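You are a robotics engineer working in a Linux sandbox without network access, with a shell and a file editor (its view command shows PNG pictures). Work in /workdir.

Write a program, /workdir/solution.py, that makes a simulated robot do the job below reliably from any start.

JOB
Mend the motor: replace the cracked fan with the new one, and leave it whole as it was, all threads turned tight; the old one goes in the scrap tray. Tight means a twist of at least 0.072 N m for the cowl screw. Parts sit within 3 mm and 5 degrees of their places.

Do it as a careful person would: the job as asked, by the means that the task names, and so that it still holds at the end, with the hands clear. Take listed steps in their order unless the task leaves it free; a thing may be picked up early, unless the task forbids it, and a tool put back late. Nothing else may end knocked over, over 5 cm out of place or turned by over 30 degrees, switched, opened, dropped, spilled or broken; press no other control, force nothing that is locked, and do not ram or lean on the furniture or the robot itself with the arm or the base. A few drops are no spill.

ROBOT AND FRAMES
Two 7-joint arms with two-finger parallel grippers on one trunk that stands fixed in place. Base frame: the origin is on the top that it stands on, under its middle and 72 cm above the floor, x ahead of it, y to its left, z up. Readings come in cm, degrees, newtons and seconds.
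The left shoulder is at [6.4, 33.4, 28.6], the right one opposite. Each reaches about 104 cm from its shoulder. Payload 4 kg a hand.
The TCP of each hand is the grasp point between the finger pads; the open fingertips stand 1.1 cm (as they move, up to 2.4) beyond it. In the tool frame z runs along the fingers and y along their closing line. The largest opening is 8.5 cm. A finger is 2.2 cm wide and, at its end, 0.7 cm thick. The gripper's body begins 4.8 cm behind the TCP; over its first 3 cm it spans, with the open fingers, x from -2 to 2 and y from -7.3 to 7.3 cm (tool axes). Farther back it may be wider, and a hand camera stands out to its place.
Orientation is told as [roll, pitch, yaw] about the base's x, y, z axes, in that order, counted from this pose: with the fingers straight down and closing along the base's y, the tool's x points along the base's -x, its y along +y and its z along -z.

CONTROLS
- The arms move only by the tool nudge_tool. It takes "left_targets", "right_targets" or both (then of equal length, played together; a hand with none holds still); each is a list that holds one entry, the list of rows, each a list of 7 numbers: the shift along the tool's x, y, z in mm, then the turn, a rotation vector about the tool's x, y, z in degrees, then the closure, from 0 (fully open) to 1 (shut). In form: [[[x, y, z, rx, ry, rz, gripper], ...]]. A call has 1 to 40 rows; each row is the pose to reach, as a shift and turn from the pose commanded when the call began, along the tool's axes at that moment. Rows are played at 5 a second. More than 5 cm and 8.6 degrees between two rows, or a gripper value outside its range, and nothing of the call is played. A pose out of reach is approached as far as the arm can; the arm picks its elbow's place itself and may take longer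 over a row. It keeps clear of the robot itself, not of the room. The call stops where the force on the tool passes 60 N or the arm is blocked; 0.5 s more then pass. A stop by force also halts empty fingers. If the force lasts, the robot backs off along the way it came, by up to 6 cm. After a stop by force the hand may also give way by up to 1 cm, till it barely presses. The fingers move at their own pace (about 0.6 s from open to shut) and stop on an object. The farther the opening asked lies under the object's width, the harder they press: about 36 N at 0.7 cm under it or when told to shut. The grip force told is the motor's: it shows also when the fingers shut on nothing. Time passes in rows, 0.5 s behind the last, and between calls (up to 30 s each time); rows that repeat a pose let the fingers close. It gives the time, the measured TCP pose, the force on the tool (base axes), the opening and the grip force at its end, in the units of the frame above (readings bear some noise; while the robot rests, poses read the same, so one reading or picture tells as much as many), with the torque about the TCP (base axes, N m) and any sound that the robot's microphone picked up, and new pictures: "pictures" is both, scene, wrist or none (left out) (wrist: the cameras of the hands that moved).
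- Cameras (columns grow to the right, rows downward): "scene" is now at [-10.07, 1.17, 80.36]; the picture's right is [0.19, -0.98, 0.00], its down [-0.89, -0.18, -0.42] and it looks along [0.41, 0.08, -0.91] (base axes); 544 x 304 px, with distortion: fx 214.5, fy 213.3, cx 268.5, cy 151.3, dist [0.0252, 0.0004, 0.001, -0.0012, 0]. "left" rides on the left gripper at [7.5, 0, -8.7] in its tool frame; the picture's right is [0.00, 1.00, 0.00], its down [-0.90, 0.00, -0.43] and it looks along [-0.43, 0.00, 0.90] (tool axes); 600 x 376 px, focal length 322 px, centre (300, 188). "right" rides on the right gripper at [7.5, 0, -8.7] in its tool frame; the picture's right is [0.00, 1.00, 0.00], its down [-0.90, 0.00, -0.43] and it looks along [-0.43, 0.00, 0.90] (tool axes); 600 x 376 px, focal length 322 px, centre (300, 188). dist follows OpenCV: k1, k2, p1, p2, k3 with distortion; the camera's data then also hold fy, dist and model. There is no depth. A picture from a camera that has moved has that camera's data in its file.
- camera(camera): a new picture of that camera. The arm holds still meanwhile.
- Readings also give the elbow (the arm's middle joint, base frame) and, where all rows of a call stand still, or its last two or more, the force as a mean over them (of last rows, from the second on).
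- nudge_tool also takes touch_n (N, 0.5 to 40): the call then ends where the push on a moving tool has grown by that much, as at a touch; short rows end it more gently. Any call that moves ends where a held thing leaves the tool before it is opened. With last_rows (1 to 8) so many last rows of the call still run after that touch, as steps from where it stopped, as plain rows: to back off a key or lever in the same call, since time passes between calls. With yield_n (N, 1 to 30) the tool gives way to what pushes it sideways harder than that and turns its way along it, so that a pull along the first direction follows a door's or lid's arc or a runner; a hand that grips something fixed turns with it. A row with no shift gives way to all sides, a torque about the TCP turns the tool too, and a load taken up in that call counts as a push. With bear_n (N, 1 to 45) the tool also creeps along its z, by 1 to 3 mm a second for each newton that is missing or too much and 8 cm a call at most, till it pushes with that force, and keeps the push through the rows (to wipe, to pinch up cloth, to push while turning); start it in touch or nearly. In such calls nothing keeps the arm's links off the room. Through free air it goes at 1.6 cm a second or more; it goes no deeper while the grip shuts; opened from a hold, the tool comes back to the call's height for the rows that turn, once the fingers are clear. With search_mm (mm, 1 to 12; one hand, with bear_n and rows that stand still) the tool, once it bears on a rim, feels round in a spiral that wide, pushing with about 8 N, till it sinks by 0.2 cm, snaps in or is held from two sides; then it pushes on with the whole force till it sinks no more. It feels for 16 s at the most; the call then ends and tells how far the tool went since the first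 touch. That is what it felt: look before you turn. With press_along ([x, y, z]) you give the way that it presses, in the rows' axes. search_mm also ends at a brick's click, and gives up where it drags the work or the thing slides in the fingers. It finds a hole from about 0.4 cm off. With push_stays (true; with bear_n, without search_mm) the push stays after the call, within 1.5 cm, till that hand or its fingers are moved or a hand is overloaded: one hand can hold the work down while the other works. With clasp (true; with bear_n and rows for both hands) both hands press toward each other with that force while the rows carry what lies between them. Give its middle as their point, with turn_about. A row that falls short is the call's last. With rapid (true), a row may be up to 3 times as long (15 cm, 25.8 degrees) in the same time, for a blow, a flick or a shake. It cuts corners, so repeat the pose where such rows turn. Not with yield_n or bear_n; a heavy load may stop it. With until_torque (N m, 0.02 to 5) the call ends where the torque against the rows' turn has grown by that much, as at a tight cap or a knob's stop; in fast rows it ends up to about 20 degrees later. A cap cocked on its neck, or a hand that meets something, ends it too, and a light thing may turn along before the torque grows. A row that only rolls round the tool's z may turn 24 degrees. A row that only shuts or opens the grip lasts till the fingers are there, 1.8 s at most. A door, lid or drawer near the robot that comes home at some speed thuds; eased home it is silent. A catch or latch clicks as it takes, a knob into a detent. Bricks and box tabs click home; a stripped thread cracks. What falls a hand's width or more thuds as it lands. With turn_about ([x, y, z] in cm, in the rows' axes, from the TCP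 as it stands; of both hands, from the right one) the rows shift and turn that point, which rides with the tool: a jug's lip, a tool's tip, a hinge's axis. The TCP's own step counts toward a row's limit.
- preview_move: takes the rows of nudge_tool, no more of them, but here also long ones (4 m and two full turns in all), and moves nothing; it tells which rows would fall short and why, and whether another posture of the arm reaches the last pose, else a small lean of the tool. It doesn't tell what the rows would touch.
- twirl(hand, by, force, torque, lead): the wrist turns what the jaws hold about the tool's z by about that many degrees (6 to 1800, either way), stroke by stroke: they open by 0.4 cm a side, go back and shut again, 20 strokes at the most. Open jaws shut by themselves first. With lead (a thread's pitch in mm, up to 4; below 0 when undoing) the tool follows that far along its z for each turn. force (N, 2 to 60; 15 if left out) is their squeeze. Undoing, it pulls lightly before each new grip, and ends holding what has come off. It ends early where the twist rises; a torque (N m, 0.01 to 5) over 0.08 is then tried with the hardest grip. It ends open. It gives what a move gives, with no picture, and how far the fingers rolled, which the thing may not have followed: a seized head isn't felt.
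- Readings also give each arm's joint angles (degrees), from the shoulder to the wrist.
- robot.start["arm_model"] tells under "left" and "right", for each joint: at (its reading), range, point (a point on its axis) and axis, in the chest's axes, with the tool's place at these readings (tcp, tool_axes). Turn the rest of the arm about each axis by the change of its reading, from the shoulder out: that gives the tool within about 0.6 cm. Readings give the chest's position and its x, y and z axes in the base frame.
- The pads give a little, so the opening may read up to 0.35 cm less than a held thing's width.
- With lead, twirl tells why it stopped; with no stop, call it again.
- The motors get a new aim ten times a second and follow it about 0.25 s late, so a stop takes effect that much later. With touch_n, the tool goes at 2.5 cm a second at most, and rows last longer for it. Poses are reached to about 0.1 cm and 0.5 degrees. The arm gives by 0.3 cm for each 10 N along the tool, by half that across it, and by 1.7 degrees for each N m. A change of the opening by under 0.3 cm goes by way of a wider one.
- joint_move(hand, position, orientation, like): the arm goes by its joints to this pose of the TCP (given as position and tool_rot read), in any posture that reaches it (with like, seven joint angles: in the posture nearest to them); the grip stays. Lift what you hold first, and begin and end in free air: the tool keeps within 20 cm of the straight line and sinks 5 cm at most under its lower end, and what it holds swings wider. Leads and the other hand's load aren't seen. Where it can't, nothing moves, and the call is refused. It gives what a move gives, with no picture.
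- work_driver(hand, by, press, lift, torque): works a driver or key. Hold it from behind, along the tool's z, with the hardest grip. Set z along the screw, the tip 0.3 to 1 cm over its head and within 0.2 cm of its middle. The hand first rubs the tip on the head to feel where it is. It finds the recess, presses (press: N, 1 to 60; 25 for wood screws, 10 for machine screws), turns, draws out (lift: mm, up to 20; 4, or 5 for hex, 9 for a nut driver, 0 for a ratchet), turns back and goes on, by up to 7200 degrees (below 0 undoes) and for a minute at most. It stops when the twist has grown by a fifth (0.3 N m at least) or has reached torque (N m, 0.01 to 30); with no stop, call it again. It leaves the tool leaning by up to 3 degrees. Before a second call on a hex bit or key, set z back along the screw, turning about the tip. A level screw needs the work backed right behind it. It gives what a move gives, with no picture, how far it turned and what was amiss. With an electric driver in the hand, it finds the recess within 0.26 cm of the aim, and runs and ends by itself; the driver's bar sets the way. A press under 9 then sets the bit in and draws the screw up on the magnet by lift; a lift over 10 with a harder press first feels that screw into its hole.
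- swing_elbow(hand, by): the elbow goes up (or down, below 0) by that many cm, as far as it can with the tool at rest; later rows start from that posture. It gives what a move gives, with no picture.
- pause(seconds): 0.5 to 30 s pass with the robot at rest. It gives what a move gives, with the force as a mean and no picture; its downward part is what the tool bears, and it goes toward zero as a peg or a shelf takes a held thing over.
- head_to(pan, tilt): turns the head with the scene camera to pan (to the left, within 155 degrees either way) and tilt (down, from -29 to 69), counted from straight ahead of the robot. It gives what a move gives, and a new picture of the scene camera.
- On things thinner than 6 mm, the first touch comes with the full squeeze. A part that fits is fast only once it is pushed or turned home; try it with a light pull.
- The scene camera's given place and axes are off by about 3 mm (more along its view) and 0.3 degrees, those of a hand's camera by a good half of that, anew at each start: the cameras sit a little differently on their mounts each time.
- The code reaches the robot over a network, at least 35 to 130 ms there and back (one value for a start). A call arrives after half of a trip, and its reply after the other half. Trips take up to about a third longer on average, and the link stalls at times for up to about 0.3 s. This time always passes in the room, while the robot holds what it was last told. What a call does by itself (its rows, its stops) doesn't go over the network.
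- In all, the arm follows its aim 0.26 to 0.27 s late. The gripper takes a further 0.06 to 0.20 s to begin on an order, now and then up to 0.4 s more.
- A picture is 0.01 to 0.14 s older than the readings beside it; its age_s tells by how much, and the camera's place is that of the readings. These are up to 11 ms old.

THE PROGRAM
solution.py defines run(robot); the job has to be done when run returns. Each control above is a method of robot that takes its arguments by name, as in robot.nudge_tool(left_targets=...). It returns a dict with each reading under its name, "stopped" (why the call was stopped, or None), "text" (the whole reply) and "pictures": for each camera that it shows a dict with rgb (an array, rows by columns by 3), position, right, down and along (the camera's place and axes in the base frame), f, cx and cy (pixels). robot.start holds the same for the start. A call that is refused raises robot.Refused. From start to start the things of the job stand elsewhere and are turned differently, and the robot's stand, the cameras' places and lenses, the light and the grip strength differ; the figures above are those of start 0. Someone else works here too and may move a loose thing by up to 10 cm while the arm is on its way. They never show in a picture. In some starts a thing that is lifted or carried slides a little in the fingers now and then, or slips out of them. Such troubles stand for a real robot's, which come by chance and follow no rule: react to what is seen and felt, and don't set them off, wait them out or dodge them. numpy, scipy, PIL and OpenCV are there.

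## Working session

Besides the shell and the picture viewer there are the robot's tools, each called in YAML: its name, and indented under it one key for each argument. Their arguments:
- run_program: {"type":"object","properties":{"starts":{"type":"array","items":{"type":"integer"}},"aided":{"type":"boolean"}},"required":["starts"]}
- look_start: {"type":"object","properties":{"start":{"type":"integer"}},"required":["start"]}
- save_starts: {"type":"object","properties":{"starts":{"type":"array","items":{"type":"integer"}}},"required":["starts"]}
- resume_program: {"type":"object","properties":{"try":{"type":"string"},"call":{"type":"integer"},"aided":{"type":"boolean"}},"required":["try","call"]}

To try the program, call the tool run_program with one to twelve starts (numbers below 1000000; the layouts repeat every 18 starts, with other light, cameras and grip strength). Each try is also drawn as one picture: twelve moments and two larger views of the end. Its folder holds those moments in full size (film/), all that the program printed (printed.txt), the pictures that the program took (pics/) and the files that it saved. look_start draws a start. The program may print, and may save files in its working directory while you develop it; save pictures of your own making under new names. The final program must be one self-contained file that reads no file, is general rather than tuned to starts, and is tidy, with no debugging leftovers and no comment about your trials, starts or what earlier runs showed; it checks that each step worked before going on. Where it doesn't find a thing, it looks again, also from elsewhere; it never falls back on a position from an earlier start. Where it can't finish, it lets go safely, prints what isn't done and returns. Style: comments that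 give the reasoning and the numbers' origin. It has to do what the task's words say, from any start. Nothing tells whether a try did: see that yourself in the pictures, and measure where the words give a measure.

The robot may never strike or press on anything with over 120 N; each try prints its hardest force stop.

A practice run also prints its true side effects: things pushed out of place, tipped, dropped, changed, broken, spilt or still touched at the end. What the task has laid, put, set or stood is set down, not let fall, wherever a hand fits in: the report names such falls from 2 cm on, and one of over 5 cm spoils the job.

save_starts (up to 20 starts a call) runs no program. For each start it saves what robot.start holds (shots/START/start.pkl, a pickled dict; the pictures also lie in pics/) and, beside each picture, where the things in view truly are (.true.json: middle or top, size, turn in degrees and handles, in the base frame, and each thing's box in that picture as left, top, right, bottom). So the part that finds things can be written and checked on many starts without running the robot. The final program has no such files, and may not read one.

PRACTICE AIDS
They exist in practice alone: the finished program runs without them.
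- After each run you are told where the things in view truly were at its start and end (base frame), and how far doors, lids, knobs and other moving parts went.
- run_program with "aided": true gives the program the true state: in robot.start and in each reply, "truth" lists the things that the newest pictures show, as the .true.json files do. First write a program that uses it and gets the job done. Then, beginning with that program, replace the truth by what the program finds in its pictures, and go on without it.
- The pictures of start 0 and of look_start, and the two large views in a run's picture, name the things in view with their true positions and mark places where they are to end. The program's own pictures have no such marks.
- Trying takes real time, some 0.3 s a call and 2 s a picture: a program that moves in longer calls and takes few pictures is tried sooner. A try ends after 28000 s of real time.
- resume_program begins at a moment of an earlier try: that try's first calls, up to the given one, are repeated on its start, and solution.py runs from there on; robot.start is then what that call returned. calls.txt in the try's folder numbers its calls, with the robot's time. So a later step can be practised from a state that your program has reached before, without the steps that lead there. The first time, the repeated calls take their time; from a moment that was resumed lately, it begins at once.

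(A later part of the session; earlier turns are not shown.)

```bash
cd /workdir; ls; ls dev; wc -l src/*; cat src/0_head.py src/a_geometry.py src/b_picture.py
```

```text
dev
pics
runs
shots
solution.py
src
start0
v
base.py
bundle.py
cal.pkl
crop.py
ed.py
geo.py
heads.pkl
heads2.pkl
inject.py
kin.py
lib0.py
log.py
lr.sh
m1.py
m2.py
m3.py
mk.sh
mkinj.sh
mkres.sh
odd.py
old_aided_solution.py
p.py
pk.py
res.py
s1.py
s10.py
s2.py
s3.py
s4.py
s5.py
s6.py
s7.py
s8.py
s9.py
shapes.py
sheet.py
src_v1
src_v2
stub.py
t1.py
t10.py
t11.py
t12.py
t13.py
t14.py
t15.py
t16.py
t17.py
t18.py
t19.py
t2.py
t20.py
t21.py
t22.py
t23.py
t24.py
t25.py
t26.py
t27.py
t3.py
t4.py
t5.py
t6.py
t7.py
t8.py
t9.py
v1.py
v2.py
v3.py
v4.py
v5.py
v6.py
v7.py
v8.py
v9.py
    9 src/0_head.py
  104 src/a_geometry.py
  143 src/b_picture.py
  339 src/c_vision.py
  223 src/d_arm.py
  688 src/e_job.py
   19 src/f_run.py
 1525 total
"""Replaces the cracked fan of a motor that stands upright on a bench.

The two cowl screws are undone with the electric driver, the cowl is laid aside, the cracked fan
goes into the scrap tray and the new one onto the shaft. Then the cowl is put back, its screws are
tightened, and the driver is returned to its stand. Things are found by their colours and measured
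by fitting their edges in the hand cameras' pictures.

Lengths are in cm and angles in degrees, in the base frame unless told otherwise.
"""
import cv2
import numpy as np
from scipy.ndimage import maximum_filter1d
from scipy.optimize import least_squares
from scipy.spatial.transform import Rotation

# ------------------------------------------------------------------------------------ geometry

UP = np.array([0.0, 0.0, 1.0])


class Trouble(Exception):
    """A step that can't be made to work."""


class Short(Trouble):
    """A pose that the arm doesn't get to."""


class Stuck(Trouble):
    """A part that should be loose doesn't come off."""


class Slipped(Exception):
    """What an arm carried has left its fingers."""

    def __init__(self, arm):
        super().__init__(f'the {arm.load.name} slipped out of the fingers')
        self.arm = arm


def wrap(angle, period=360.0):
    return (angle + period / 2) % period - period / 2


def direction(angle):
    return np.array([np.cos(np.radians(angle)), np.sin(np.radians(angle)), 0.0])


def angle_of(vector):
    return np.degrees(np.arctan2(vector[..., 1], vector[..., 0]))


def apart(a, b):
    """Distance as seen from above."""
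    return np.linalg.norm(np.asarray(a)[..., :2] - np.asarray(b)[..., :2], axis=-1)


def rotation(vector):
    return Rotation.from_rotvec(vector, degrees=True).as_matrix()


def rotation_vector(matrix):
    return Rotation.from_matrix(matrix).as_rotvec(degrees=True)


class Pose:
    """A frame: its origin p, and its axes as the columns of R."""

    def __init__(self, p=(0, 0, 0), R=np.eye(3)):
        self.p, self.R = np.array(p, float), np.array(R, float)

    def __call__(self, points):
        return np.asarray(points, float) @ self.R.T + self.p

    def __matmul__(self, other):
        return Pose(self(other.p), self.R @ other.R)

    def inverse(self):
        return Pose(-self.R.T @ self.p, self.R.T)

    def shifted(self, by):
        return Pose(self.p + by, self.R)

    def changed(self, by):
        """Shifted by by[:3] along its own axes and turned by by[3:] about them."""
        return self @ Pose(by[:3], rotation(by[3:]))

    @property
    def lean(self):
        """Rotation vector that tips the vertical onto the z axis, be that up or down."""
        axis = np.cross(UP, self.R[:, 2] * np.sign(self.R[2, 2]))
        size = np.linalg.norm(axis)
        return axis * np.degrees(np.arcsin(min(size, 1))) / max(size, 1e-9)

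    @property
    def tilt(self):
        return np.linalg.norm(self.lean)

    @property
    def heading(self):
        """Where the x axis points once the lean is taken out. A hand's camera is on that side."""
        return angle_of(rotation(-self.lean) @ self.R[:, 0])


def standing(p, heading):
    """Frame of a thing that stands upright."""
    return Pose(p, rotation(UP * heading))


def hanging(p, heading, lean=(0, 0, 0)):
    """Frame of a hand with its fingers down."""
    return Pose(p, rotation(lean) @ rotation(UP * heading) @ np.diag([1.0, -1.0, -1.0]))


# ------------------------------------------------------------------------------------ pictures

# Colours are told apart in the plane of log(R/G) and log(B/G), where light and shade drop out
# and a camera's cast is a shift by 0.1 at most: hue range in degrees, least distance from grey.
HUES = {'green': (185, 232, 0.2), 'blue': (100, 152, 0.35), 'red': (-18, 14, 0.5),
        'orange': (-66, -18, 0.27)}


class Picture:
    """A picture with its camera's place. For a hand camera, that is put right by the error of
    its mount, as far as the arm knows it by now."""

    def __init__(self, data, arm=None):
        self.arm = arm
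        # The fingertips are about 13 cm from the lens, so each cm of opening frees 12 px a side.
        self.gap = 12.0 * arm.read('width') if arm else np.inf
        self.rgb = cv2.GaussianBlur(data['rgb'].astype(np.float32), (0, 0), 0.6)
        self.given = Pose(data['position'], np.array([data['right'], data['down'], data['along']]).T)
        self.focal = np.array([data['f'], data.get('fy', data['f'])])
        self.centre = np.array([data['cx'], data['cy']])
        self.dist = np.array(data.get('dist', np.zeros(5)), float)
        red, green, blue = np.moveaxis(self.rgb + 4, 2, 0)
        a, b = np.log(red / green), np.log(blue / green)
        hue, strength = np.degrees(np.arctan2(b, a)), np.hypot(a, b)
        self.masks = {name: ((hue - low) % 360 < high - low) & (strength > least)
                      for name, (low, high, least) in HUES.items()}
        # Black and white are judged against the bench, which takes the exposure out.
        bench = self.masks['green']
        self.level = np.median(green[bench] if bench.sum() > 2000 else green)
        self.masks['white'] = (strength < 0.25) & (red > 0.8 * self.level)
        self.masks['dark'] = np.maximum(red, green) < 0.75 * self.level

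    @property
    def camera(self):
        return self.given.changed(self.arm.mount) if self.arm else self.given

    def project(self, points, camera=None):
        """Pixels of points; those behind or far beside the camera come out far off the picture."""
        local = (camera or self.camera).inverse()(points)
        x, y = np.moveaxis(local[..., :2] / np.maximum(local[..., 2:], 1e-3), -1, 0)
        r2 = np.minimum(x * x + y * y, 3.0)
        k1, k2, p1, p2, k3 = self.dist
        scale = 1 + r2 * (k1 + r2 * (k2 + r2 * k3))
        bent = np.stack([x * scale + 2 * p1 * x * y + p2 * (r2 + 2 * x * x),
                         y * scale + 2 * p2 * x * y + p1 * (r2 + 2 * y * y)], -1)
        return np.where(r2[..., None] < 3.0, bent * self.focal + self.centre, -1e4)

    def sees(self, pixels, margin=2):
        """Whether pixels lie in the picture and are not behind the hand's own fingers, which
        fill its lower part except for the gap between them."""
        rows, columns = self.rgb.shape[:2]
        x, y = pixels[..., 0], pixels[..., 1]
        inside = (x >= margin) & (x < columns - margin) & (y >= margin) & (y < rows - margin)
        return inside & ((y < 0.56 * rows) | (np.abs(x - self.centre[0]) < self.gap))

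    def colours(self, pixels):
        """Colours between the pixels' centres, as shares of the bench's brightness."""
        grid = pixels.reshape(-1, pixels.shape[-2], 2).astype(np.float32)
        found = cv2.remap(self.rgb, grid, None, cv2.INTER_LINEAR, borderMode=cv2.BORDER_REPLICATE)
        return found.reshape(pixels.shape[:-1] + (3,)) / self.level

    def shows(self, colour, pixels):
        mask = self.masks[colour]
        x = np.clip(np.rint(pixels[..., 0]).astype(int), 0, mask.shape[1] - 1)
        y = np.clip(np.rint(pixels[..., 1]).astype(int), 0, mask.shape[0] - 1)
        return mask[y, x]


TRAY_HEIGHT = 4.0


class Bench:
    """Map of the bench in 1 cm cells: where it is bare, and how high things stand on it."""

    UNKNOWN_HEIGHT = 27.0       # as high as the tallest thing here, the standing leaflet

    def __init__(self):
        x, y = np.meshgrid(np.arange(-60.0, 111), np.arange(-105.0, 106), indexing='ij')
        self.cells = np.stack([x, y, 0 * x], -1)
        self.bare = np.zeros(x.shape, bool)
        self.red = np.zeros(x.shape, bool)      # only the tray is red
        self.steepness = np.zeros(x.shape)
        self.things = {}        # name: (place, radius, height) of what has been recognised

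    def add(self, picture):
        """The steepest view of a cell decides, as it is the least hidden and can't look in under
        anything. Older views count for a little less, as things may be moved."""
        pixels = picture.project(self.cells)
        rays = self.cells - picture.camera.p
        steepness = -rays[..., 2] / np.linalg.norm(rays, axis=-1)
        # The scene camera has the arms in its way, so it only fills in.
        steepness *= 1.0 if picture.arm else 0.6
        bare = picture.shows('green', pixels)
        self.steepness *= 0.995
        better = picture.sees(pixels) & (steepness > self.steepness) & (bare | bool(picture.arm))
        self.bare[better], self.steepness[better] = bare[better], steepness[better]
        self.red[better] = picture.shows('red', pixels)[better]

    def forget(self, name):
        """A thing has been taken. If it stood on the bench itself, that is bare there now."""
        place, radius, _ = self.things.pop(name)
        if place[2] < 0.2:
            self.bare |= (apart(self.cells, place) < radius + 0.5) & ~self.red

    def heights(self):
        """What is not bare counts as tall, unless it is a known thing or lies off the bench."""
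        taken = (~self.bare & ~self.red).astype(np.uint8)
        _, labels, stats, _ = cv2.connectedComponentsWithStats(self.bare.astype(np.uint8))
        outline = np.zeros_like(taken)
        if len(stats) > 1:
            largest = (labels == 1 + stats[1:, cv2.CC_STAT_AREA].argmax()).astype(np.uint8)
            cv2.fillConvexPoly(outline, cv2.convexHull(cv2.findNonZero(largest)), 1)
        taken &= cv2.erode(outline, np.ones((7, 7)))
        for place, radius, height in self.things.values():
            taken[apart(self.cells, place) < radius + 0.3 * height] = 0     # with what it hides
        heights = self.UNKNOWN_HEIGHT * cv2.morphologyEx(taken, cv2.MORPH_OPEN, np.ones((5, 5)))
        heights[self.red] = np.maximum(heights[self.red], TRAY_HEIGHT)
        for place, radius, height in self.things.values():
            near = apart(self.cells, place) < radius
            heights[near] = np.maximum(heights[near], height)
        return heights

    def back(self, front):
        """The way across the bench toward its back, given a place near its front edge."""
        bare = self.cells[self.bare & (apart(self.cells, front) < 45)]
        middle, (length, width), angle = cv2.minAreaRect(bare[:, :2].astype(np.float32))
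        across = direction(angle + 90 * (length > width))
        return across * np.sign((np.r_[middle, 0] - front) @ across)

    def index(self, points):
        cell = np.rint(np.asarray(points)[..., :2] - self.cells[0, 0, :2]).astype(int)
        return tuple(np.moveaxis(np.clip(cell, 0, np.array(self.bare.shape) - 1), -1, 0))

    def room(self, taken):
        """Each cell's distance from the nearest taken one."""
        return cv2.distanceTransform((~taken).astype(np.uint8), cv2.DIST_L2, cv2.DIST_MASK_PRECISE)

    def tops(self, points, radius):
        """For each point, how high things stand within radius of it."""
        heights = self.heights()
        return np.array([heights[apart(self.cells, p) <= radius].max(initial=0) for p in points])
```

```bash
cd /workdir; cat src/c_vision.py
```

```text
# ------------------------------------------------------------------------------ fitting shapes

def stroke(start, end, count):
    """Points on a straight line, short of its ends, and the way along it."""
    start, end = np.array(start, float), np.array(end, float)
    shares = (np.arange(count)[:, None] + 1) / (count + 1)
    return start + shares * (end - start), np.tile((end - start) / np.linalg.norm(end - start), (count, 1))


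def join(lines):
    return tuple(map(np.concatenate, zip(*lines)))


def ring(radius, z, count):
    angles = (np.arange(count) + 0.5) * 360 / count
    return (np.array([radius * direction(a) + z * UP for a in angles]),
            np.array([direction(a + 90) for a in angles]))


def spokes(inner, outer, z, number, count):
    return join(stroke(inner * direction(a) + z * UP, outer * direction(a) + z * UP, count)
                for a in np.arange(number) * 360 / number)


def oblong(x, y, z, count):
    corners = np.array([[x, -y, z], [x, y, z], [-x, y, z], [-x, -y, z]])
    return join(stroke(corners[i - 1], corners[i], count) for i in range(4))


def edge(line, colour, frame=Pose()):
    """The border of a face that lies to the left of the line and has more of that colour than
    what lies beyond. The face looks along the z axis of frame."""
    points, along = line
    count = len(points)
    return (frame(points), along @ frame.R.T, np.tile(frame.R[:, 2], (count, 1)),
            np.tile(np.array(colour, float), (count, 1)), np.zeros(count))


def bar(line, width, colour=(0, 0, 0)):
    """A thin bar. Without a colour, it only has to differ alike from both its sides."""
    return edge(line, colour)[:4] + (np.full(len(line[0]), width),)


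class Shape:
    """The edges and bars that a thing shows, as points in its own frame."""

    CLEAR = 0.08    # contrast that counts as seen: several times the grain of the worst camera

    def __init__(self, *marks):
        self.points, self.along, self.facing, self.colour, self.width = join(marks)

    def drawn(self, picture, pose):
        """Where the marks would be: pixels, the way across them, how far to both sides their
        contrast is taken, and whether the camera can see them."""
        points = pose(self.points)
        pixels = picture.project(points)
        along = picture.project(pose(self.points + 0.02 * self.along)) - pixels
        along /= np.linalg.norm(along, axis=1, keepdims=True) + 1e-9
        rays = picture.camera.p - points
        distance = np.linalg.norm(rays, axis=1)
        facing = np.sum(rays * (self.facing @ pose.R.T), 1) > 0.08 * distance
        sides = 1.0 + 0.5 * self.width * picture.focal[0] / distance
        return pixels, along[:, ::-1] * [1, -1], sides, facing & picture.sees(pixels, 4)

    def contrast(self, picture, pixels, across, sides):
        middle = picture.colours(pixels)
        left, right = (picture.colours(pixels + way * across * sides[:, None]) for way in (1, -1))
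        ridge = np.sqrt(np.maximum(np.sum((middle - left) * (middle - right), -1), 0))
        ridge *= np.sum((2 * middle - left - right) * self.colour, -1) >= 0
        return np.where(self.width > 0, ridge, np.sum((left - right) * self.colour, -1))

    def slide(self, picture, poses, reach):
        """Slides the drawing of each pose over the picture, by up to reach pixels. Returns the
        pose and the shift that fit best. A mark that should show but doesn't counts against."""
        steps = np.arange(-reach, reach + 0.1)
        shifts = np.stack(np.meshgrid(steps, steps), -1).reshape(-1, 1, 2)
        best = (-np.inf,)
        for pose in poses:
            pixels, across, sides, shown = self.drawn(picture, pose)
            contrast = np.maximum(self.contrast(picture, pixels + shifts, across, sides), 0)
            scores = (np.tanh(contrast / (2 * self.CLEAR)) - 0.3) @ shown
            if scores.max() > best[0]:
                best = (scores.max(), pose, shifts[scores.argmax(), 0])
        return best[1:]

    def match(self, picture, pose, reach, shift=0):
        """Looks across each mark for its place, to a fraction of a pixel. Returns these places,
        the way across, and a weight from 1 (just where expected) to 0 (not found)."""
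        pixels, across, sides, shown = self.drawn(picture, pose)
        steps = np.arange(-reach, reach + 0.1, 0.25)[:, None]
        contrast = self.contrast(picture, pixels + shift + steps[..., None] * across, across, sides)
        peak = (contrast * (1 - 0.5 * (steps / reach) ** 2)).argmax(0)
        height = contrast[peak, np.arange(len(peak))]
        crest = np.maximum(contrast - 0.7 * height, 0) * (np.abs(steps - steps[peak, 0]) < 1.3)
        offset = np.sum(crest * steps, 0) / (crest.sum(0) + 1e-9)
        found = shown & (height > self.CLEAR) & (height > 1.05 * np.maximum(contrast[0], contrast[-1]))
        return pixels + shift + across * offset[:, None], across, found / (1 + (3 * offset / reach) ** 2)

    def fit(self, pictures, placed, spread, shift=0):
        """Least squares for the unknowns of placed, which gives the thing's pose for each picture.
        spread is how far each may be from 0. Returns them, and the share of marks that agree."""
        unknown = np.zeros(len(spread))
        for reach in (4.0, 3.0, 2.0, 2.0, 2.0):
            matches = [self.match(picture, pose, reach, shift)
                       for picture, pose in zip(pictures, placed(unknown * spread))]
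            shift = 0

            def misses(guess):
                return np.concatenate([0.5 * guess] + [
                    np.sum((picture.project(pose(self.points)) - places) * across, 1) * np.sqrt(weights)
                    for picture, pose, (places, across, weights)
                    in zip(pictures, placed(guess * spread), matches)])
            unknown = least_squares(misses, unknown, method='lm').x
        shown = sum(self.drawn(picture, pose)[3].sum() for picture, pose in zip(pictures, placed(unknown * spread)))
        return unknown * spread, sum(np.sum(weights > 0.4) for _, _, weights in matches) / max(shown, 20)

    def place(self, picture, poses, reach, spread, pivot=Pose()):
        """The best of poses, refined. It may shift along and turn about the axes of pivot, a frame
        that rides with it, as far as spread says."""
        pose, shift = self.slide(picture, poses, reach)

        def placed(change):
            return [(pose @ pivot).changed(change) @ pivot.inverse()]
        change, share = self.fit([picture], placed, np.array(spread, float), shift)
        return placed(change)[0], share


def spots(picture, looks, near, within, lift=0.0):
    """Likely places of a thing that stands lift above the bench, the best first, with a score up
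    to 1. Each entry of looks is a colour that has to show (or with 'not' must not), at some height,
    between two radii around the thing's axis. The shares multiply, so no colour alone makes a find."""
    step = 0.5
    offsets = np.arange(-within - 15, within + 15, step)
    cells = np.stack(np.meshgrid(near[0] + offsets, near[1] + offsets, [lift]), -1)[:, :, 0]
    scores = (apart(cells, near) < within).astype(np.float32)
    for number, (colour, z, inner, outer) in enumerate(looks):
        pixels = picture.project(cells + z * UP)
        shows = picture.shows(colour.split()[-1], pixels) ^ colour.startswith('not')
        # The first colour has to be in view. The others get some benefit of the doubt.
        unseen = 0.0 if number == 0 else 0.5 if inner else 0.15
        shows = np.where(picture.sees(pixels), shows, unseen).astype(np.float32)
        radii = step * np.hypot(*np.indices((2 * int(outer / step) + 1,) * 2) - int(outer / step))
        kernel = ((radii >= inner) & (radii <= outer)).astype(np.float32)
        scores *= cv2.filter2D(shows, -1, kernel / kernel.sum())
    found = []
    while len(found) < 3 and scores.max() > 0.08:
        found.append((scores.max(), cells[np.unravel_index(scores.argmax(), scores.shape)]))
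        scores[apart(cells, found[-1][1]) < 8] = 0
    return found


# ----------------------------------------------------------------------------------- the things
# Sizes are measured from hand camera pictures of the parts, to about 0.02 cm for the marks.

SCREW_OUT, SCREW_TOP = 5.8, 13.2    # tight screw heads: from the axis along the ears, and height
LUG_END = 6.9                       # the lugs under the ears end this far from the axis
HEAD_HANGING, HEAD_STANDING = 0.75, 1.3     # over the cowl's foot: a loose screw in the air, on its thread
COWL_DEPTH = 3.15                   # from the cowl's foot up to the underside of its grille
STAND_TOP, TRAY_FLOOR = 7.0, 0.4
RED, GREY = np.array([1.0, 0, 0]), np.full(3, 1 / 3)
FREE = (1, 1, 1, 10, 10, 10)        # how far a fit may shift and turn a thing that can lie anyhow
FALLEN_LEAST = 0.4                  # seen aslant, a part hides up to half of its own marks


def grille(z, colour=(0, 0, 0)):
    return bar(join([ring(2.87, z, 36), ring(3.66, z, 44), spokes(2.2, 4.2, z, 6, 6)]), 0.2, colour)


def wall(z, way):
    """The cowl's outline: its foot on the side that faces the camera, its top on the other."""
    points, along, _, colour, width = edge(ring(4.59, z, 50), (0, -1, 0))
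    return points, along, way * points * [1, 1, 0] / 4.59, colour, width


def around(line, colour, number, frame=Pose()):
    return [edge(line, colour, standing((0, 0, 0), a) @ frame) for a in np.arange(number) * 360 / number]


def prong(root, end, half_width, z, count):
    corners = [[root, -half_width, z], [end, -half_width, z], [end, half_width, z], [root, half_width, z]]
    return join(stroke(a, b, count) for a, b in zip(corners, corners[1:]))


def fan_shape(against_bench):
    """Disc, hub, bore and ten blades. The bore is shorter along x, as the shaft is along the ears."""
    return Shape(edge(ring(3.6, 0.22, 50), against_bench), edge(ring(1.19, 2.2, 16), GREY),
                 edge(oblong(0.32, 0.435, 2.2, 5), -GREY), bar(spokes(2.1, 3.5, 1.0, 10, 4), 0.12, GREY))


class Kind:
    """A kind of thing. Its frame has its origin in the middle of its foot, with z up. All kinds
    look the same after half a turn."""

    def __init__(self, name, looks, shape, least, radius, height, foot=0.0, round_=True,
                 give=(1, 1, 0, 0, 0, 10), seat=None, width=None, opening=None, grip_height=0.0):
        self.name, self.looks, self.shape = name, looks, shape
        self.least = least      # share of its marks that must agree; wrong fits stay below it
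        self.radius, self.height, self.round = radius, height, round_
        self.foot, self.seat = foot, seat   # the height of its origin off the motor, and on it
        self.give = give        # how far a fit off the motor may shift (cm) and turn it (degrees)
        self.width, self.opening, self.grip_height = width, opening, grip_height

    def best_fit(self, picture, poses, leeway, give):
        """The pose that fits best within leeway cm of one of poses, however it is turned, and the
        share of the marks that agree."""
        distance = np.linalg.norm(poses[0]([0, 0, self.height]) - picture.camera.p)
        # A round thing's middle shows at any turn. The turn comes next, and is chosen once more
        # when all else fits, as only a few marks tell one blade or spoke from the next.
        for step, reach in ((180 if self.round else 6, np.ceil(leeway * picture.focal[0] / distance)),
                            (4, 2), (12 if self.round else 90, 0)):
            turned = [pose.changed([0, 0, 0, 0, 0, a]) for pose in poses for a in range(0, 180, step)]
            pose, share = self.shape.place(picture, turned, reach, give, Pose(UP * self.grip_height))
            poses = [pose]
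        return pose, share

    def fitted(self, picture, poses, leeway, give):
        pose, share = self.best_fit(picture, poses, leeway, give)
        return pose if share >= self.least else None

    def find(self, picture, near, within):
        """Its pose if it stands upright within so many cm of near, or None."""
        for _, place in spots(picture, self.looks, near, within):
            # The colours tell its middle to about a seventh of its size.
            pose = self.fitted(picture, [standing(place + self.foot * UP, 0)], 0.6 + 0.2 * self.radius, self.give)
            if pose:
                return pose
        return None

    def fallen(self, picture, near, within):
        """Its pose if it lies within so many cm of near, on or against whatever is there, or None.
        A picture has no depth, so all heights up to the motor's are tried, with all leans."""
        middle, fits = UP * self.looks[0][1], []
        for lift in (0.4, 1.5, 2.7, 4.0, 5.5, 7.0, 10.0, 13.0, 15.0):
            # A steep part stands on the bench with its rim, which tells how high its middle is.
            tilts = [tilt for tilt in range(0, 76, 15) if tilt <= 30 or abs(3.6 * np.sin(np.radians(tilt)) - lift) < 1]
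            leans = [tilt * direction(a) for tilt in tilts for a in np.linspace(0, 360, 1 + tilt // 4, False)]
            for score, place in spots(picture, self.looks[:2], near, within, lift)[:2]:
                if score > 0.4:
                    poses = [Pose(place + middle, rotation(lean)) @ Pose(-middle) for lean in leans]
                    fits.append(self.best_fit(picture, poses, 0.9, FREE))
        # A fit that is seen edge-on has too few marks to be trusted.
        fits = [(pose, share) for pose, share in fits if self.shape.drawn(picture, pose)[3].mean() > 0.6]
        pose, share = max(fits, key=lambda fit: fit[1], default=(None, 0))
        return pose if share >= FALLEN_LEAST else None

    def on_motor(self, picture, motor):
        """Its pose if it is on the motor, be it home or lying askew on top, or None."""
        seat, give = motor.shifted(UP * self.seat), (0.5, 0.5, 0.5, 4, 4, 10)
        askew = [seat.changed([0, 0, z, x, y, 0]) for z in (0.7, 1.5, 2.3) for x in (-10, 0, 10) for y in (-10, 0, 10)]
        return self.fitted(picture, [seat], 0.5, give) or self.fitted(picture, askew, 1.5, give)

    def held(self, picture, hand, grip):
        """Its frame in the hand's frame, or None. The pads fix it along y, but between them it can
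        slide and swing, so a poor fit is tried again from all such places."""
        pads = Pose([0, 0, 1.5])
        slid = [[x, 0, z, 0, swing, 0] for x in np.arange(-0.6, 0.7, 0.3) for z in np.arange(-0.3, 1.6, 0.3)
                for swing in np.arange(-18, 19, 3)]
        best, most = None, 0.8 * self.least     # its outline may not show against what is behind it
        for changes, reach in (([np.zeros(6)], 8), (slid, 3)):
            poses = [(hand @ pads).changed(change) @ pads.inverse() @ grip for change in changes]
            pose, share = self.shape.place(picture, poses, reach, (0.3, 0.2, 0.3, 1, 3, 3), grip.inverse() @ pads)
            if share >= most:
                best, most = hand.inverse() @ pose, share
            if most >= self.least + 0.15:
                break
        return best


# The motor is known by its plate and by its cowl's grille high above that. x runs along the ears.
MOTOR = Kind('motor', [('orange', 1.2, 0, 8), ('green', 0, 10, 14), ('dark', 15.8, 0, 4.2)],
             Shape(edge(oblong(8.475, 7.475, 1.2, 30), RED), grille(15.8, (0, 0, 1))),
             least=0.55, radius=7.0, height=17.0, round_=False, give=(1, 1, 0.2, 0, 0, 10))
# Cowl and fans are held by the knob or hub, with the fingertips 0.2 cm short of grille or blades.
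COWL = Kind('cowl', [('dark', 2.5, 0, 4.5), ('not green', 4.6, 0, 1.2), ('not dark', 2.5, 6.5, 8),
                     ('green', 0, 7.5, 9)],
            Shape(grille(3.35), wall(0.2, 1), wall(3.16, -1),
                  *around(prong(4.9, 6.72, 0.96, 0.3, 4), (0, -1, 0), 2)),
            least=0.45, radius=6.8, height=4.6, seat=12.4, width=2.8, opening=4.6, grip_height=6.0)
FAN = dict(radius=3.7, height=2.2, seat=12.9, width=2.4, opening=4.2, grip_height=3.7)
NEW_FAN = Kind('new fan', [('white', 0.6, 0, 3.4), ('not white', 0, 4.2, 5.5), ('green', 0, 4.2, 5.5)],
               fan_shape(RED), least=0.6, **FAN)
OLD_FAN = Kind('cracked fan', [('orange', 0.6, 0, 3.4), ('not orange', 0, 4.2, 5.5)],
               fan_shape((1, -1, 0)), least=0.4, **FAN)
# The driver's origin is its bit's tip. Black pads face along x, a white cross is on top, and the
# way bar runs along y. In its stand it may lean by 2 degrees.
PAD = Pose((2.124, 0, 15.71), rotation([0, 90, 0]))
DRIVER = Kind('driver', [('blue', 12.5, 0, 2), ('blue', 17, 0, 2), ('blue', 22, 0, 2), ('not blue', 17, 3.5, 6),
                         ('green', 0, 10, 14)],
              Shape(*around(oblong(3.225, 1.29, 0, 14), (0, 0, -1), 2, PAD),
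                    *around(prong(0.11, 0.5, 0.11, 21.9, 2), RED, 4)),
              least=0.7, radius=3.2, height=21.9, foot=0.8, round_=False, give=(1, 1, 0.1, 1.5, 1.5, 10),
              width=4.2, opening=6.6, grip_height=18.6)
TRAY = Kind('scrap tray', [('red', 3, 0, 8), ('not red', 3, 9.5, 12)],
            Shape(edge(oblong(8, 7, TRAY_HEIGHT, 16), (1, -1, 0))),
            least=0.55, radius=7.0, height=TRAY_HEIGHT, round_=False, give=(1, 1, 0.3, 0, 0, 10))
FAN_IN_TRAY = [('orange', 1.0, 0, 3.4), ('red', TRAY_FLOOR, 4.2, 5.0)]
STAND_HOLE = Shape(edge(ring(0.47, STAND_TOP, 24), -GREY))
SCREW_HEAD = Shape(edge(ring(0.4, 0, 24), GREY))


def screws_offset(picture, cowl):
    """By how much the hanging screws are off the middle of the ears' holes, on average."""
    middles = [cowl @ Pose([side * SCREW_OUT, 0, HEAD_HANGING]) for side in (1, -1)]
    fits = [SCREW_HEAD.place(picture, [middle], 4, (0.3, 0.3, 0, 0, 0, 0)) for middle in middles]
    return np.mean([(head.p - middle.p) * (share > 0.4) for middle, (head, share) in zip(middles, fits)], 0)


def screws_stand(picture, cowl, hanging_free):
    """Whether both loose screws are upright in the cowl's ears. Their heads (0.45 cm in radius)
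    are then brighter than the ear all round, within the 0.2 cm that the holes give them: 1.7 times
    or more when they hang, 1.6 times on the thread. A screw that leans shows under 1.35."""
    steps = np.arange(-0.2, 0.21, 0.05)
    top = HEAD_HANGING if hanging_free else HEAD_STANDING
    shifts = np.stack(np.meshgrid(steps, steps, [top]), -1).reshape(-1, 1, 3)

    def brightness(side, radius):
        points = cowl(shifts + [side * SCREW_OUT, 0, 0] + ring(radius, 0, 24)[0])
        return picture.colours(picture.project(points)).mean(-1) + 0.02
    ratios = [np.quantile(brightness(side, 0.3) / brightness(side, 0.52), 0.2, axis=1).max() for side in (1, -1)]
    return min(ratios) > (1.5 if hanging_free else 1.25)


def way_bar(picture, driver):
    """Whether the driver is set to drive in, and on which side (1 or -1 along its y) the bar
    sticks out; None if that doesn't show. It drives in with the green end pushed in, and then the
    red end sticks out. Glare may pale the end, so it is told by how it differs from all beside it."""
    def tints(places):
        pixels = picture.project(driver([[[0, side * y, z] for y, z in places] for side in (1, -1)]))
        colours = np.log(picture.colours(pixels) + 0.04)
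        return colours - colours.mean(-1, keepdims=True)
    ends = tints([(2.9, z) for z in np.linspace(9.2, 10.8, 9)])
    beside = tints([(2.9, 8.0), (3.8, 9.0), (3.8, 10.0), (3.8, 11.0), (3.2, 12.0)])
    odd = np.linalg.norm(ends[:, :, None] - beside[:, None], axis=-1).min(2).mean(1)
    if odd.max() < 0.05 + 2 * odd.min():
        return None
    red, green, _ = ends[odd.argmax()].mean(0)
    return red > green, 1 - 2 * odd.argmax()
```

```bash
cd /workdir; cat src/d_arm.py; cat src/f_run.py
```

```text
# ---------------------------------------------------------------------------------------- arms

# From arm_model: the links' lengths up to the TCP. An elbow that bends by 2 to 145 degrees keeps
# the wrist 24.3 to 73.5 cm from the shoulder.
UPPER_ARM, FOREARM, HAND_LENGTH = 42.1, 31.4, 31.0
NEAREST, FARTHEST = 24.3, 73.5
TOP_HEIGHT = 49.0       # higher up, the wrist can't keep the fingers pointing down
FINGER_DEPTH = 2.4      # the fingertips stand up to this far beyond the TCP
CAMERA_OUT = 10.5       # how far the hand camera sticks out sideways ...
CAMERA_UP = 6.0         # ... from this far above the TCP on
WIDEST = 8.5
LEVEL_TOOL = np.diag([-1.0, 1.0, -1.0])     # the tool's axes at roll, pitch and yaw 0


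class Arm:
    """One arm. It works with the elbow up and the fingers down, so that its posture follows from
    the TCP's place and the hand's heading alone."""

    def __init__(self, job, name):
        self.job, self.robot, self.name = job, job.robot, name
        start = job.robot.start
        model = start['arm_model'][name]
        chest = Pose(start['chest position'], np.array(start['chest axes']).T)
        joints = chest(model['point'])
        self.shoulder = np.array([joints[0, 0], joints[0, 1], joints[1, 2]])
        self.swing_sign = np.sign(model['axis'][0][2])  # +1: joint 1 counts as bearings do
        self.closure = 0.0
        self.load = None        # the kind of part in the fingers ...
        self.grip = None        # ... and its frame in the tool's frame
        self.mount = np.zeros(6)
        self.calibrated = False

    def read(self, what):
        return np.array(self.job.readings[f'{self.name}_{what}'])

    @property
    def pose(self):
        turn = Rotation.from_euler('xyz', self.read('tool_rot'), degrees=True).as_matrix()
        return Pose(self.read('position'), turn @ LEVEL_TOOL)

    def bearing(self, p):
        return angle_of(np.asarray(p) - self.shoulder)

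    def twist(self, pose):
        """The last joint's angle in this pose; it is 0 with the camera away from the shoulder."""
        return wrap(pose.heading - self.bearing(pose.p))

    def slack(self, pose):
        """By how many cm the pose is within reach."""
        span = np.linalg.norm(pose([0, 0, -HAND_LENGTH]) - self.shoulder)
        return min(span - NEAREST, FARTHEST - span)

    def leaning(self, p, heading):
        """The most upright pose at p that is within reach: a lean moves the wrist in or out."""
        axis = direction(self.bearing(p) + 90)
        for tilt in sorted(np.arange(-24.0, 25.0), key=abs):
            pose = hanging(p, heading, axis * tilt)
            if self.slack(pose) >= 1.0:
                return pose
        return hanging(p, heading)

    def nudge(self, rows, **options):
        rows = [[float(x) for x in row] + [self.closure] for row in rows]
        reply = self.job.call('nudge_tool', **{f'{self.name}_targets': [rows]}, **options)
        if self.load and self.read('width') < self.load.width - 1.0:
            raise Slipped(self)
        return reply

    def rows_to(self, poses):
        steps = [self.pose.inverse() @ pose for pose in poses]
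        return [np.r_[step.p * 10, rotation_vector(step.R)] for step in steps]

    def follow(self, path, stride=4.0, **options):
        """Goes through the poses of path in even rows, with short ones at both ends so that
        nothing jerks. Returns why it was stopped, if it was."""
        path = [self.pose] + list(path)
        steps = [a.inverse() @ b for a, b in zip(path, path[1:])]
        turns = [rotation_vector(step.R) for step in steps]
        # Rows may differ by 5 cm and 8.6 degrees; 7 degrees leave room for the pose's error.
        marks = np.cumsum([0] + [max(np.linalg.norm(step.p) / stride, np.linalg.norm(turn) / 7, 1e-6)
                                 for step, turn in zip(steps, turns)])
        count = int(np.ceil(marks[-1]))
        paces = np.ones(count) if count < 3 else np.r_[0.35, np.ones(count), 0.35]
        poses = []
        for mark in np.cumsum(paces) / paces.sum() * marks[-1]:
            i = min(np.searchsorted(marks, mark) - 1, len(steps) - 1)
            share = (mark - marks[i]) / (marks[i + 1] - marks[i])
            poses.append(path[i].changed(np.r_[steps[i].p, turns[i]] * share))
        # 24 rows turn by less than half a turn, so a rotation vector can't be taken the other way.
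        for part in np.array_split(np.arange(len(poses)), np.ceil(len(poses) / 24)):
            stopped = self.nudge(self.rows_to([poses[i] for i in part]), **options)['stopped']
            if stopped:
                return stopped
        return None

    def is_at(self, pose):
        miss = self.pose.inverse() @ pose
        return np.linalg.norm(miss.p) < 1.5 and np.linalg.norm(rotation_vector(miss.R)) < 5

    def move(self, *path, stride=4.0):
        """A move through free air, which has to arrive. A low elbow may be in the trunk's way."""
        stopped = self.follow(path, stride)
        if not stopped and not self.is_at(path[-1]) and apart(self.pose.p, path[-1].p) < 3:
            self.raise_elbow()
            stopped = self.follow(path[-1:], stride)
        if stopped:
            raise Trouble(f'the {self.name} arm was stopped ({stopped})')
        if not self.is_at(path[-1]):
            raise Short(f"the {self.name} arm doesn't get there")

    def rise(self, by, stride=4.0):
        self.move(self.pose.shifted(UP * by), stride=stride)

    def settle(self, goal, point=(0, 0, 0), within=0.06):
        """Brings a point that rides with the tool to where goal has it. Poses are reached to
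        0.1 cm and 0.5 degrees only, but are read far better, so the miss is sent again. Small
        errors of angle are made up for by a shift, as the joints don't follow tiny turns."""
        for _ in range(6):
            now = self.pose
            miss = goal(point) - now(point)
            if np.linalg.norm(rotation_vector(now.R.T @ goal.R)) > 0.8 or np.linalg.norm(miss) > 1:
                self.follow([goal])
            elif np.linalg.norm(miss * [1, 1, 0.4]) > within:
                self.follow([now.shifted(miss)])
            else:
                break

    def feel(self, shift, newtons, stride=0.2):
        """Goes along shift in short rows till something is touched. Returns whether it was."""
        return bool(self.follow([self.pose.shifted(shift)], stride, touch_n=newtons))

    def bear(self, newtons, rows, roll=0.0, **options):
        """Presses along the tool's z for so many rows, rolling by roll degrees in each."""
        return self.nudge([[0, 0, 0, 0, 0, roll * (i + 1)] for i in range(rows)],
                          bear_n=newtons, **options)

    def open_to(self, width):
        self.load = self.grip = None
        self.closure = 1 - width / WIDEST
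        self.nudge([np.zeros(6)] * 2)

    def shut(self):
        self.closure = 1.0
        self.nudge([np.zeros(6)] * 2)
        return self.read('width')

    def raise_elbow(self):
        """With the hand near the shoulder, the elbow creeps sideways and down toward the trunk."""
        span = self.pose([0, 0, -HAND_LENGTH]) - self.shoulder
        length = np.linalg.norm(span)
        bend = np.arccos(min((UPPER_ARM ** 2 + length ** 2 - FOREARM ** 2) / (2 * UPPER_ARM * length), 1))
        highest = self.shoulder[2] + UPPER_ARM * np.sin(np.arcsin(span[2] / length) + bend)
        if highest - self.read('elbow')[2] > 5.0:
            self.job.call('swing_elbow', hand=self.name, by=25)

    def straighten(self):
        """Brings the arm into the plane through its shoulder and hand, with the last joint in the
        middle of its range. Left to itself the arm twists its upper arm and may end at a joint's
        limit. This is done high up, as a move by the joints may sag by 5 cm."""
        now = self.pose
        height = min(max(now.p[2], 40.0 + (self.grip.p[2] if self.load else 0)), TOP_HEIGHT)
        self.follow([now.shifted(UP * (height - now.p[2]))])
        bearing = self.bearing(now.p)
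        # Close to the shoulder the joints may find no way; further out they do.
        for out in (0, 6, 12):
            goal = self.leaning(np.r_[now.p[:2], height] + out * direction(bearing), bearing)
            turn = Rotation.from_matrix(goal.R @ LEVEL_TOOL).as_euler('xyz', degrees=True)
            try:
                self.job.call('joint_move', hand=self.name, position=goal.p.tolist(), orientation=turn.tolist(),
                              like=[float(self.swing_sign * bearing), 5, 0, 85, 0, 90, 0])
                return
            except self.robot.Refused:
                continue

    def route(self, start, end):
        """Points from start to end: the straight line, bent round the trunk and the shoulders."""
        line = np.linspace(start, end, int(apart(start, end) / 1.5) + 5)
        for centre, radius in self.job.pillars():
            radius = min(radius, apart(start, centre), apart(end, centre))
            if apart(line, centre).min() < radius - 0.2:
                inside = np.flatnonzero(apart(line, centre) < radius - 0.1)
                first, last = angle_of(line[[inside[0] - 1, inside[-1] + 1]] - centre)
                # The first joint can't pass straight behind, so round the own shoulder no wrap.
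                swing = last - first if centre is self.shoulder else wrap(last - first)
                arc = [centre + radius * direction(first + swing * share)
                       for share in np.linspace(0, 1, int(abs(swing) / 6) + 2)]
                line = np.vstack([line[:inside[0]], arc, line[inside[-1] + 1:]])
        return line

    def clearance(self, points):
        """The least height of the TCP over each point that leaves 2 cm under the hand (7.3 cm to
        each side), its camera and its load, and keeps the wrist far enough from the shoulder."""
        tops = self.job.bench.tops
        least = np.maximum(tops(points, 8.0) + FINGER_DEPTH, tops(points, CAMERA_OUT + 1.5) - CAMERA_UP)
        if self.load:
            least = np.maximum(least, tops(points, self.load.radius + 1.5) + self.grip.p[2] + 0.6)
        wrist = self.shoulder[2] + np.sqrt(np.maximum(NEAREST ** 2 - apart(points, self.shoulder) ** 2, 0))
        return np.minimum(np.maximum(least, wrist - HAND_LENGTH) + 2.0, TOP_HEIGHT)

    def travel(self, goal):
        """Up, across at a height that clears all on the way, and down to goal."""
        self.job.make_way(self, self.route(self.pose.p, goal.p))
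        joints = np.abs(self.read('joint angles'))
        # Joints 3 and 7 end at 175 degrees. A load is swung about only where it has to be.
        if joints[2] > (110 if self.load else 60) or max(joints[6], abs(self.twist(self.pose))) > 150:
            self.straighten()
        now = self.pose
        line = self.route(now.p, goal.p)
        least = maximum_filter1d(self.clearance(line), 3)
        heights = np.linspace(max(now.p[2], least.max()), max(goal.p[2], least.max()), len(line))
        if self.load:
            # A load goes up late and comes down early, so that it wouldn't have far to fall.
            before, ahead = np.maximum.accumulate(least), np.maximum.accumulate(least[::-1])[::-1]
            heights = np.maximum(np.minimum(before, ahead), min(now.p[2], goal.p[2]))
        path = [now.shifted(UP * max(heights[0] - now.p[2], 0))]
        for share, p, z in zip(np.linspace(0, 1, len(line)), line, heights):
            heading = self.bearing(p) + np.interp(share, [0, 1], [self.twist(now), self.twist(goal)])
            pose = hanging([p[0], p[1], z], heading, now.lean + share * (goal.lean - now.lean))
            path.append(pose if self.slack(pose) >= 1.0 else self.leaning(pose.p, heading))
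        self.move(*path, goal, stride=3.0 if self.load else 4.5)
        self.raise_elbow()



def run(robot):
    job = Job(robot)
    steps = [('find the motor, the driver, the new fan and the tray', job.survey),
             ('undo the cowl screws', job.loosen_screws),
             ('take the cowl off', job.remove_cowl),
             ('put the cracked fan in the scrap tray', job.scrap_old_fan),
             ('fit the new fan', job.fit_new_fan),
             ('put the cowl back', job.refit_cowl),
             ('tighten the cowl screws and put the driver back', job.tighten_screws)]
    for number, (_, step) in enumerate(steps):
        try:
            job.persist(step)
        except (Trouble, Slipped, robot.Refused) as trouble:
            print(f'Stopped: {trouble}. Not done:', '; '.join(name for name, _ in steps[number:]))
            job.let_go()
            return
    print('The motor is mended, and the cracked fan is in the scrap tray.')
```

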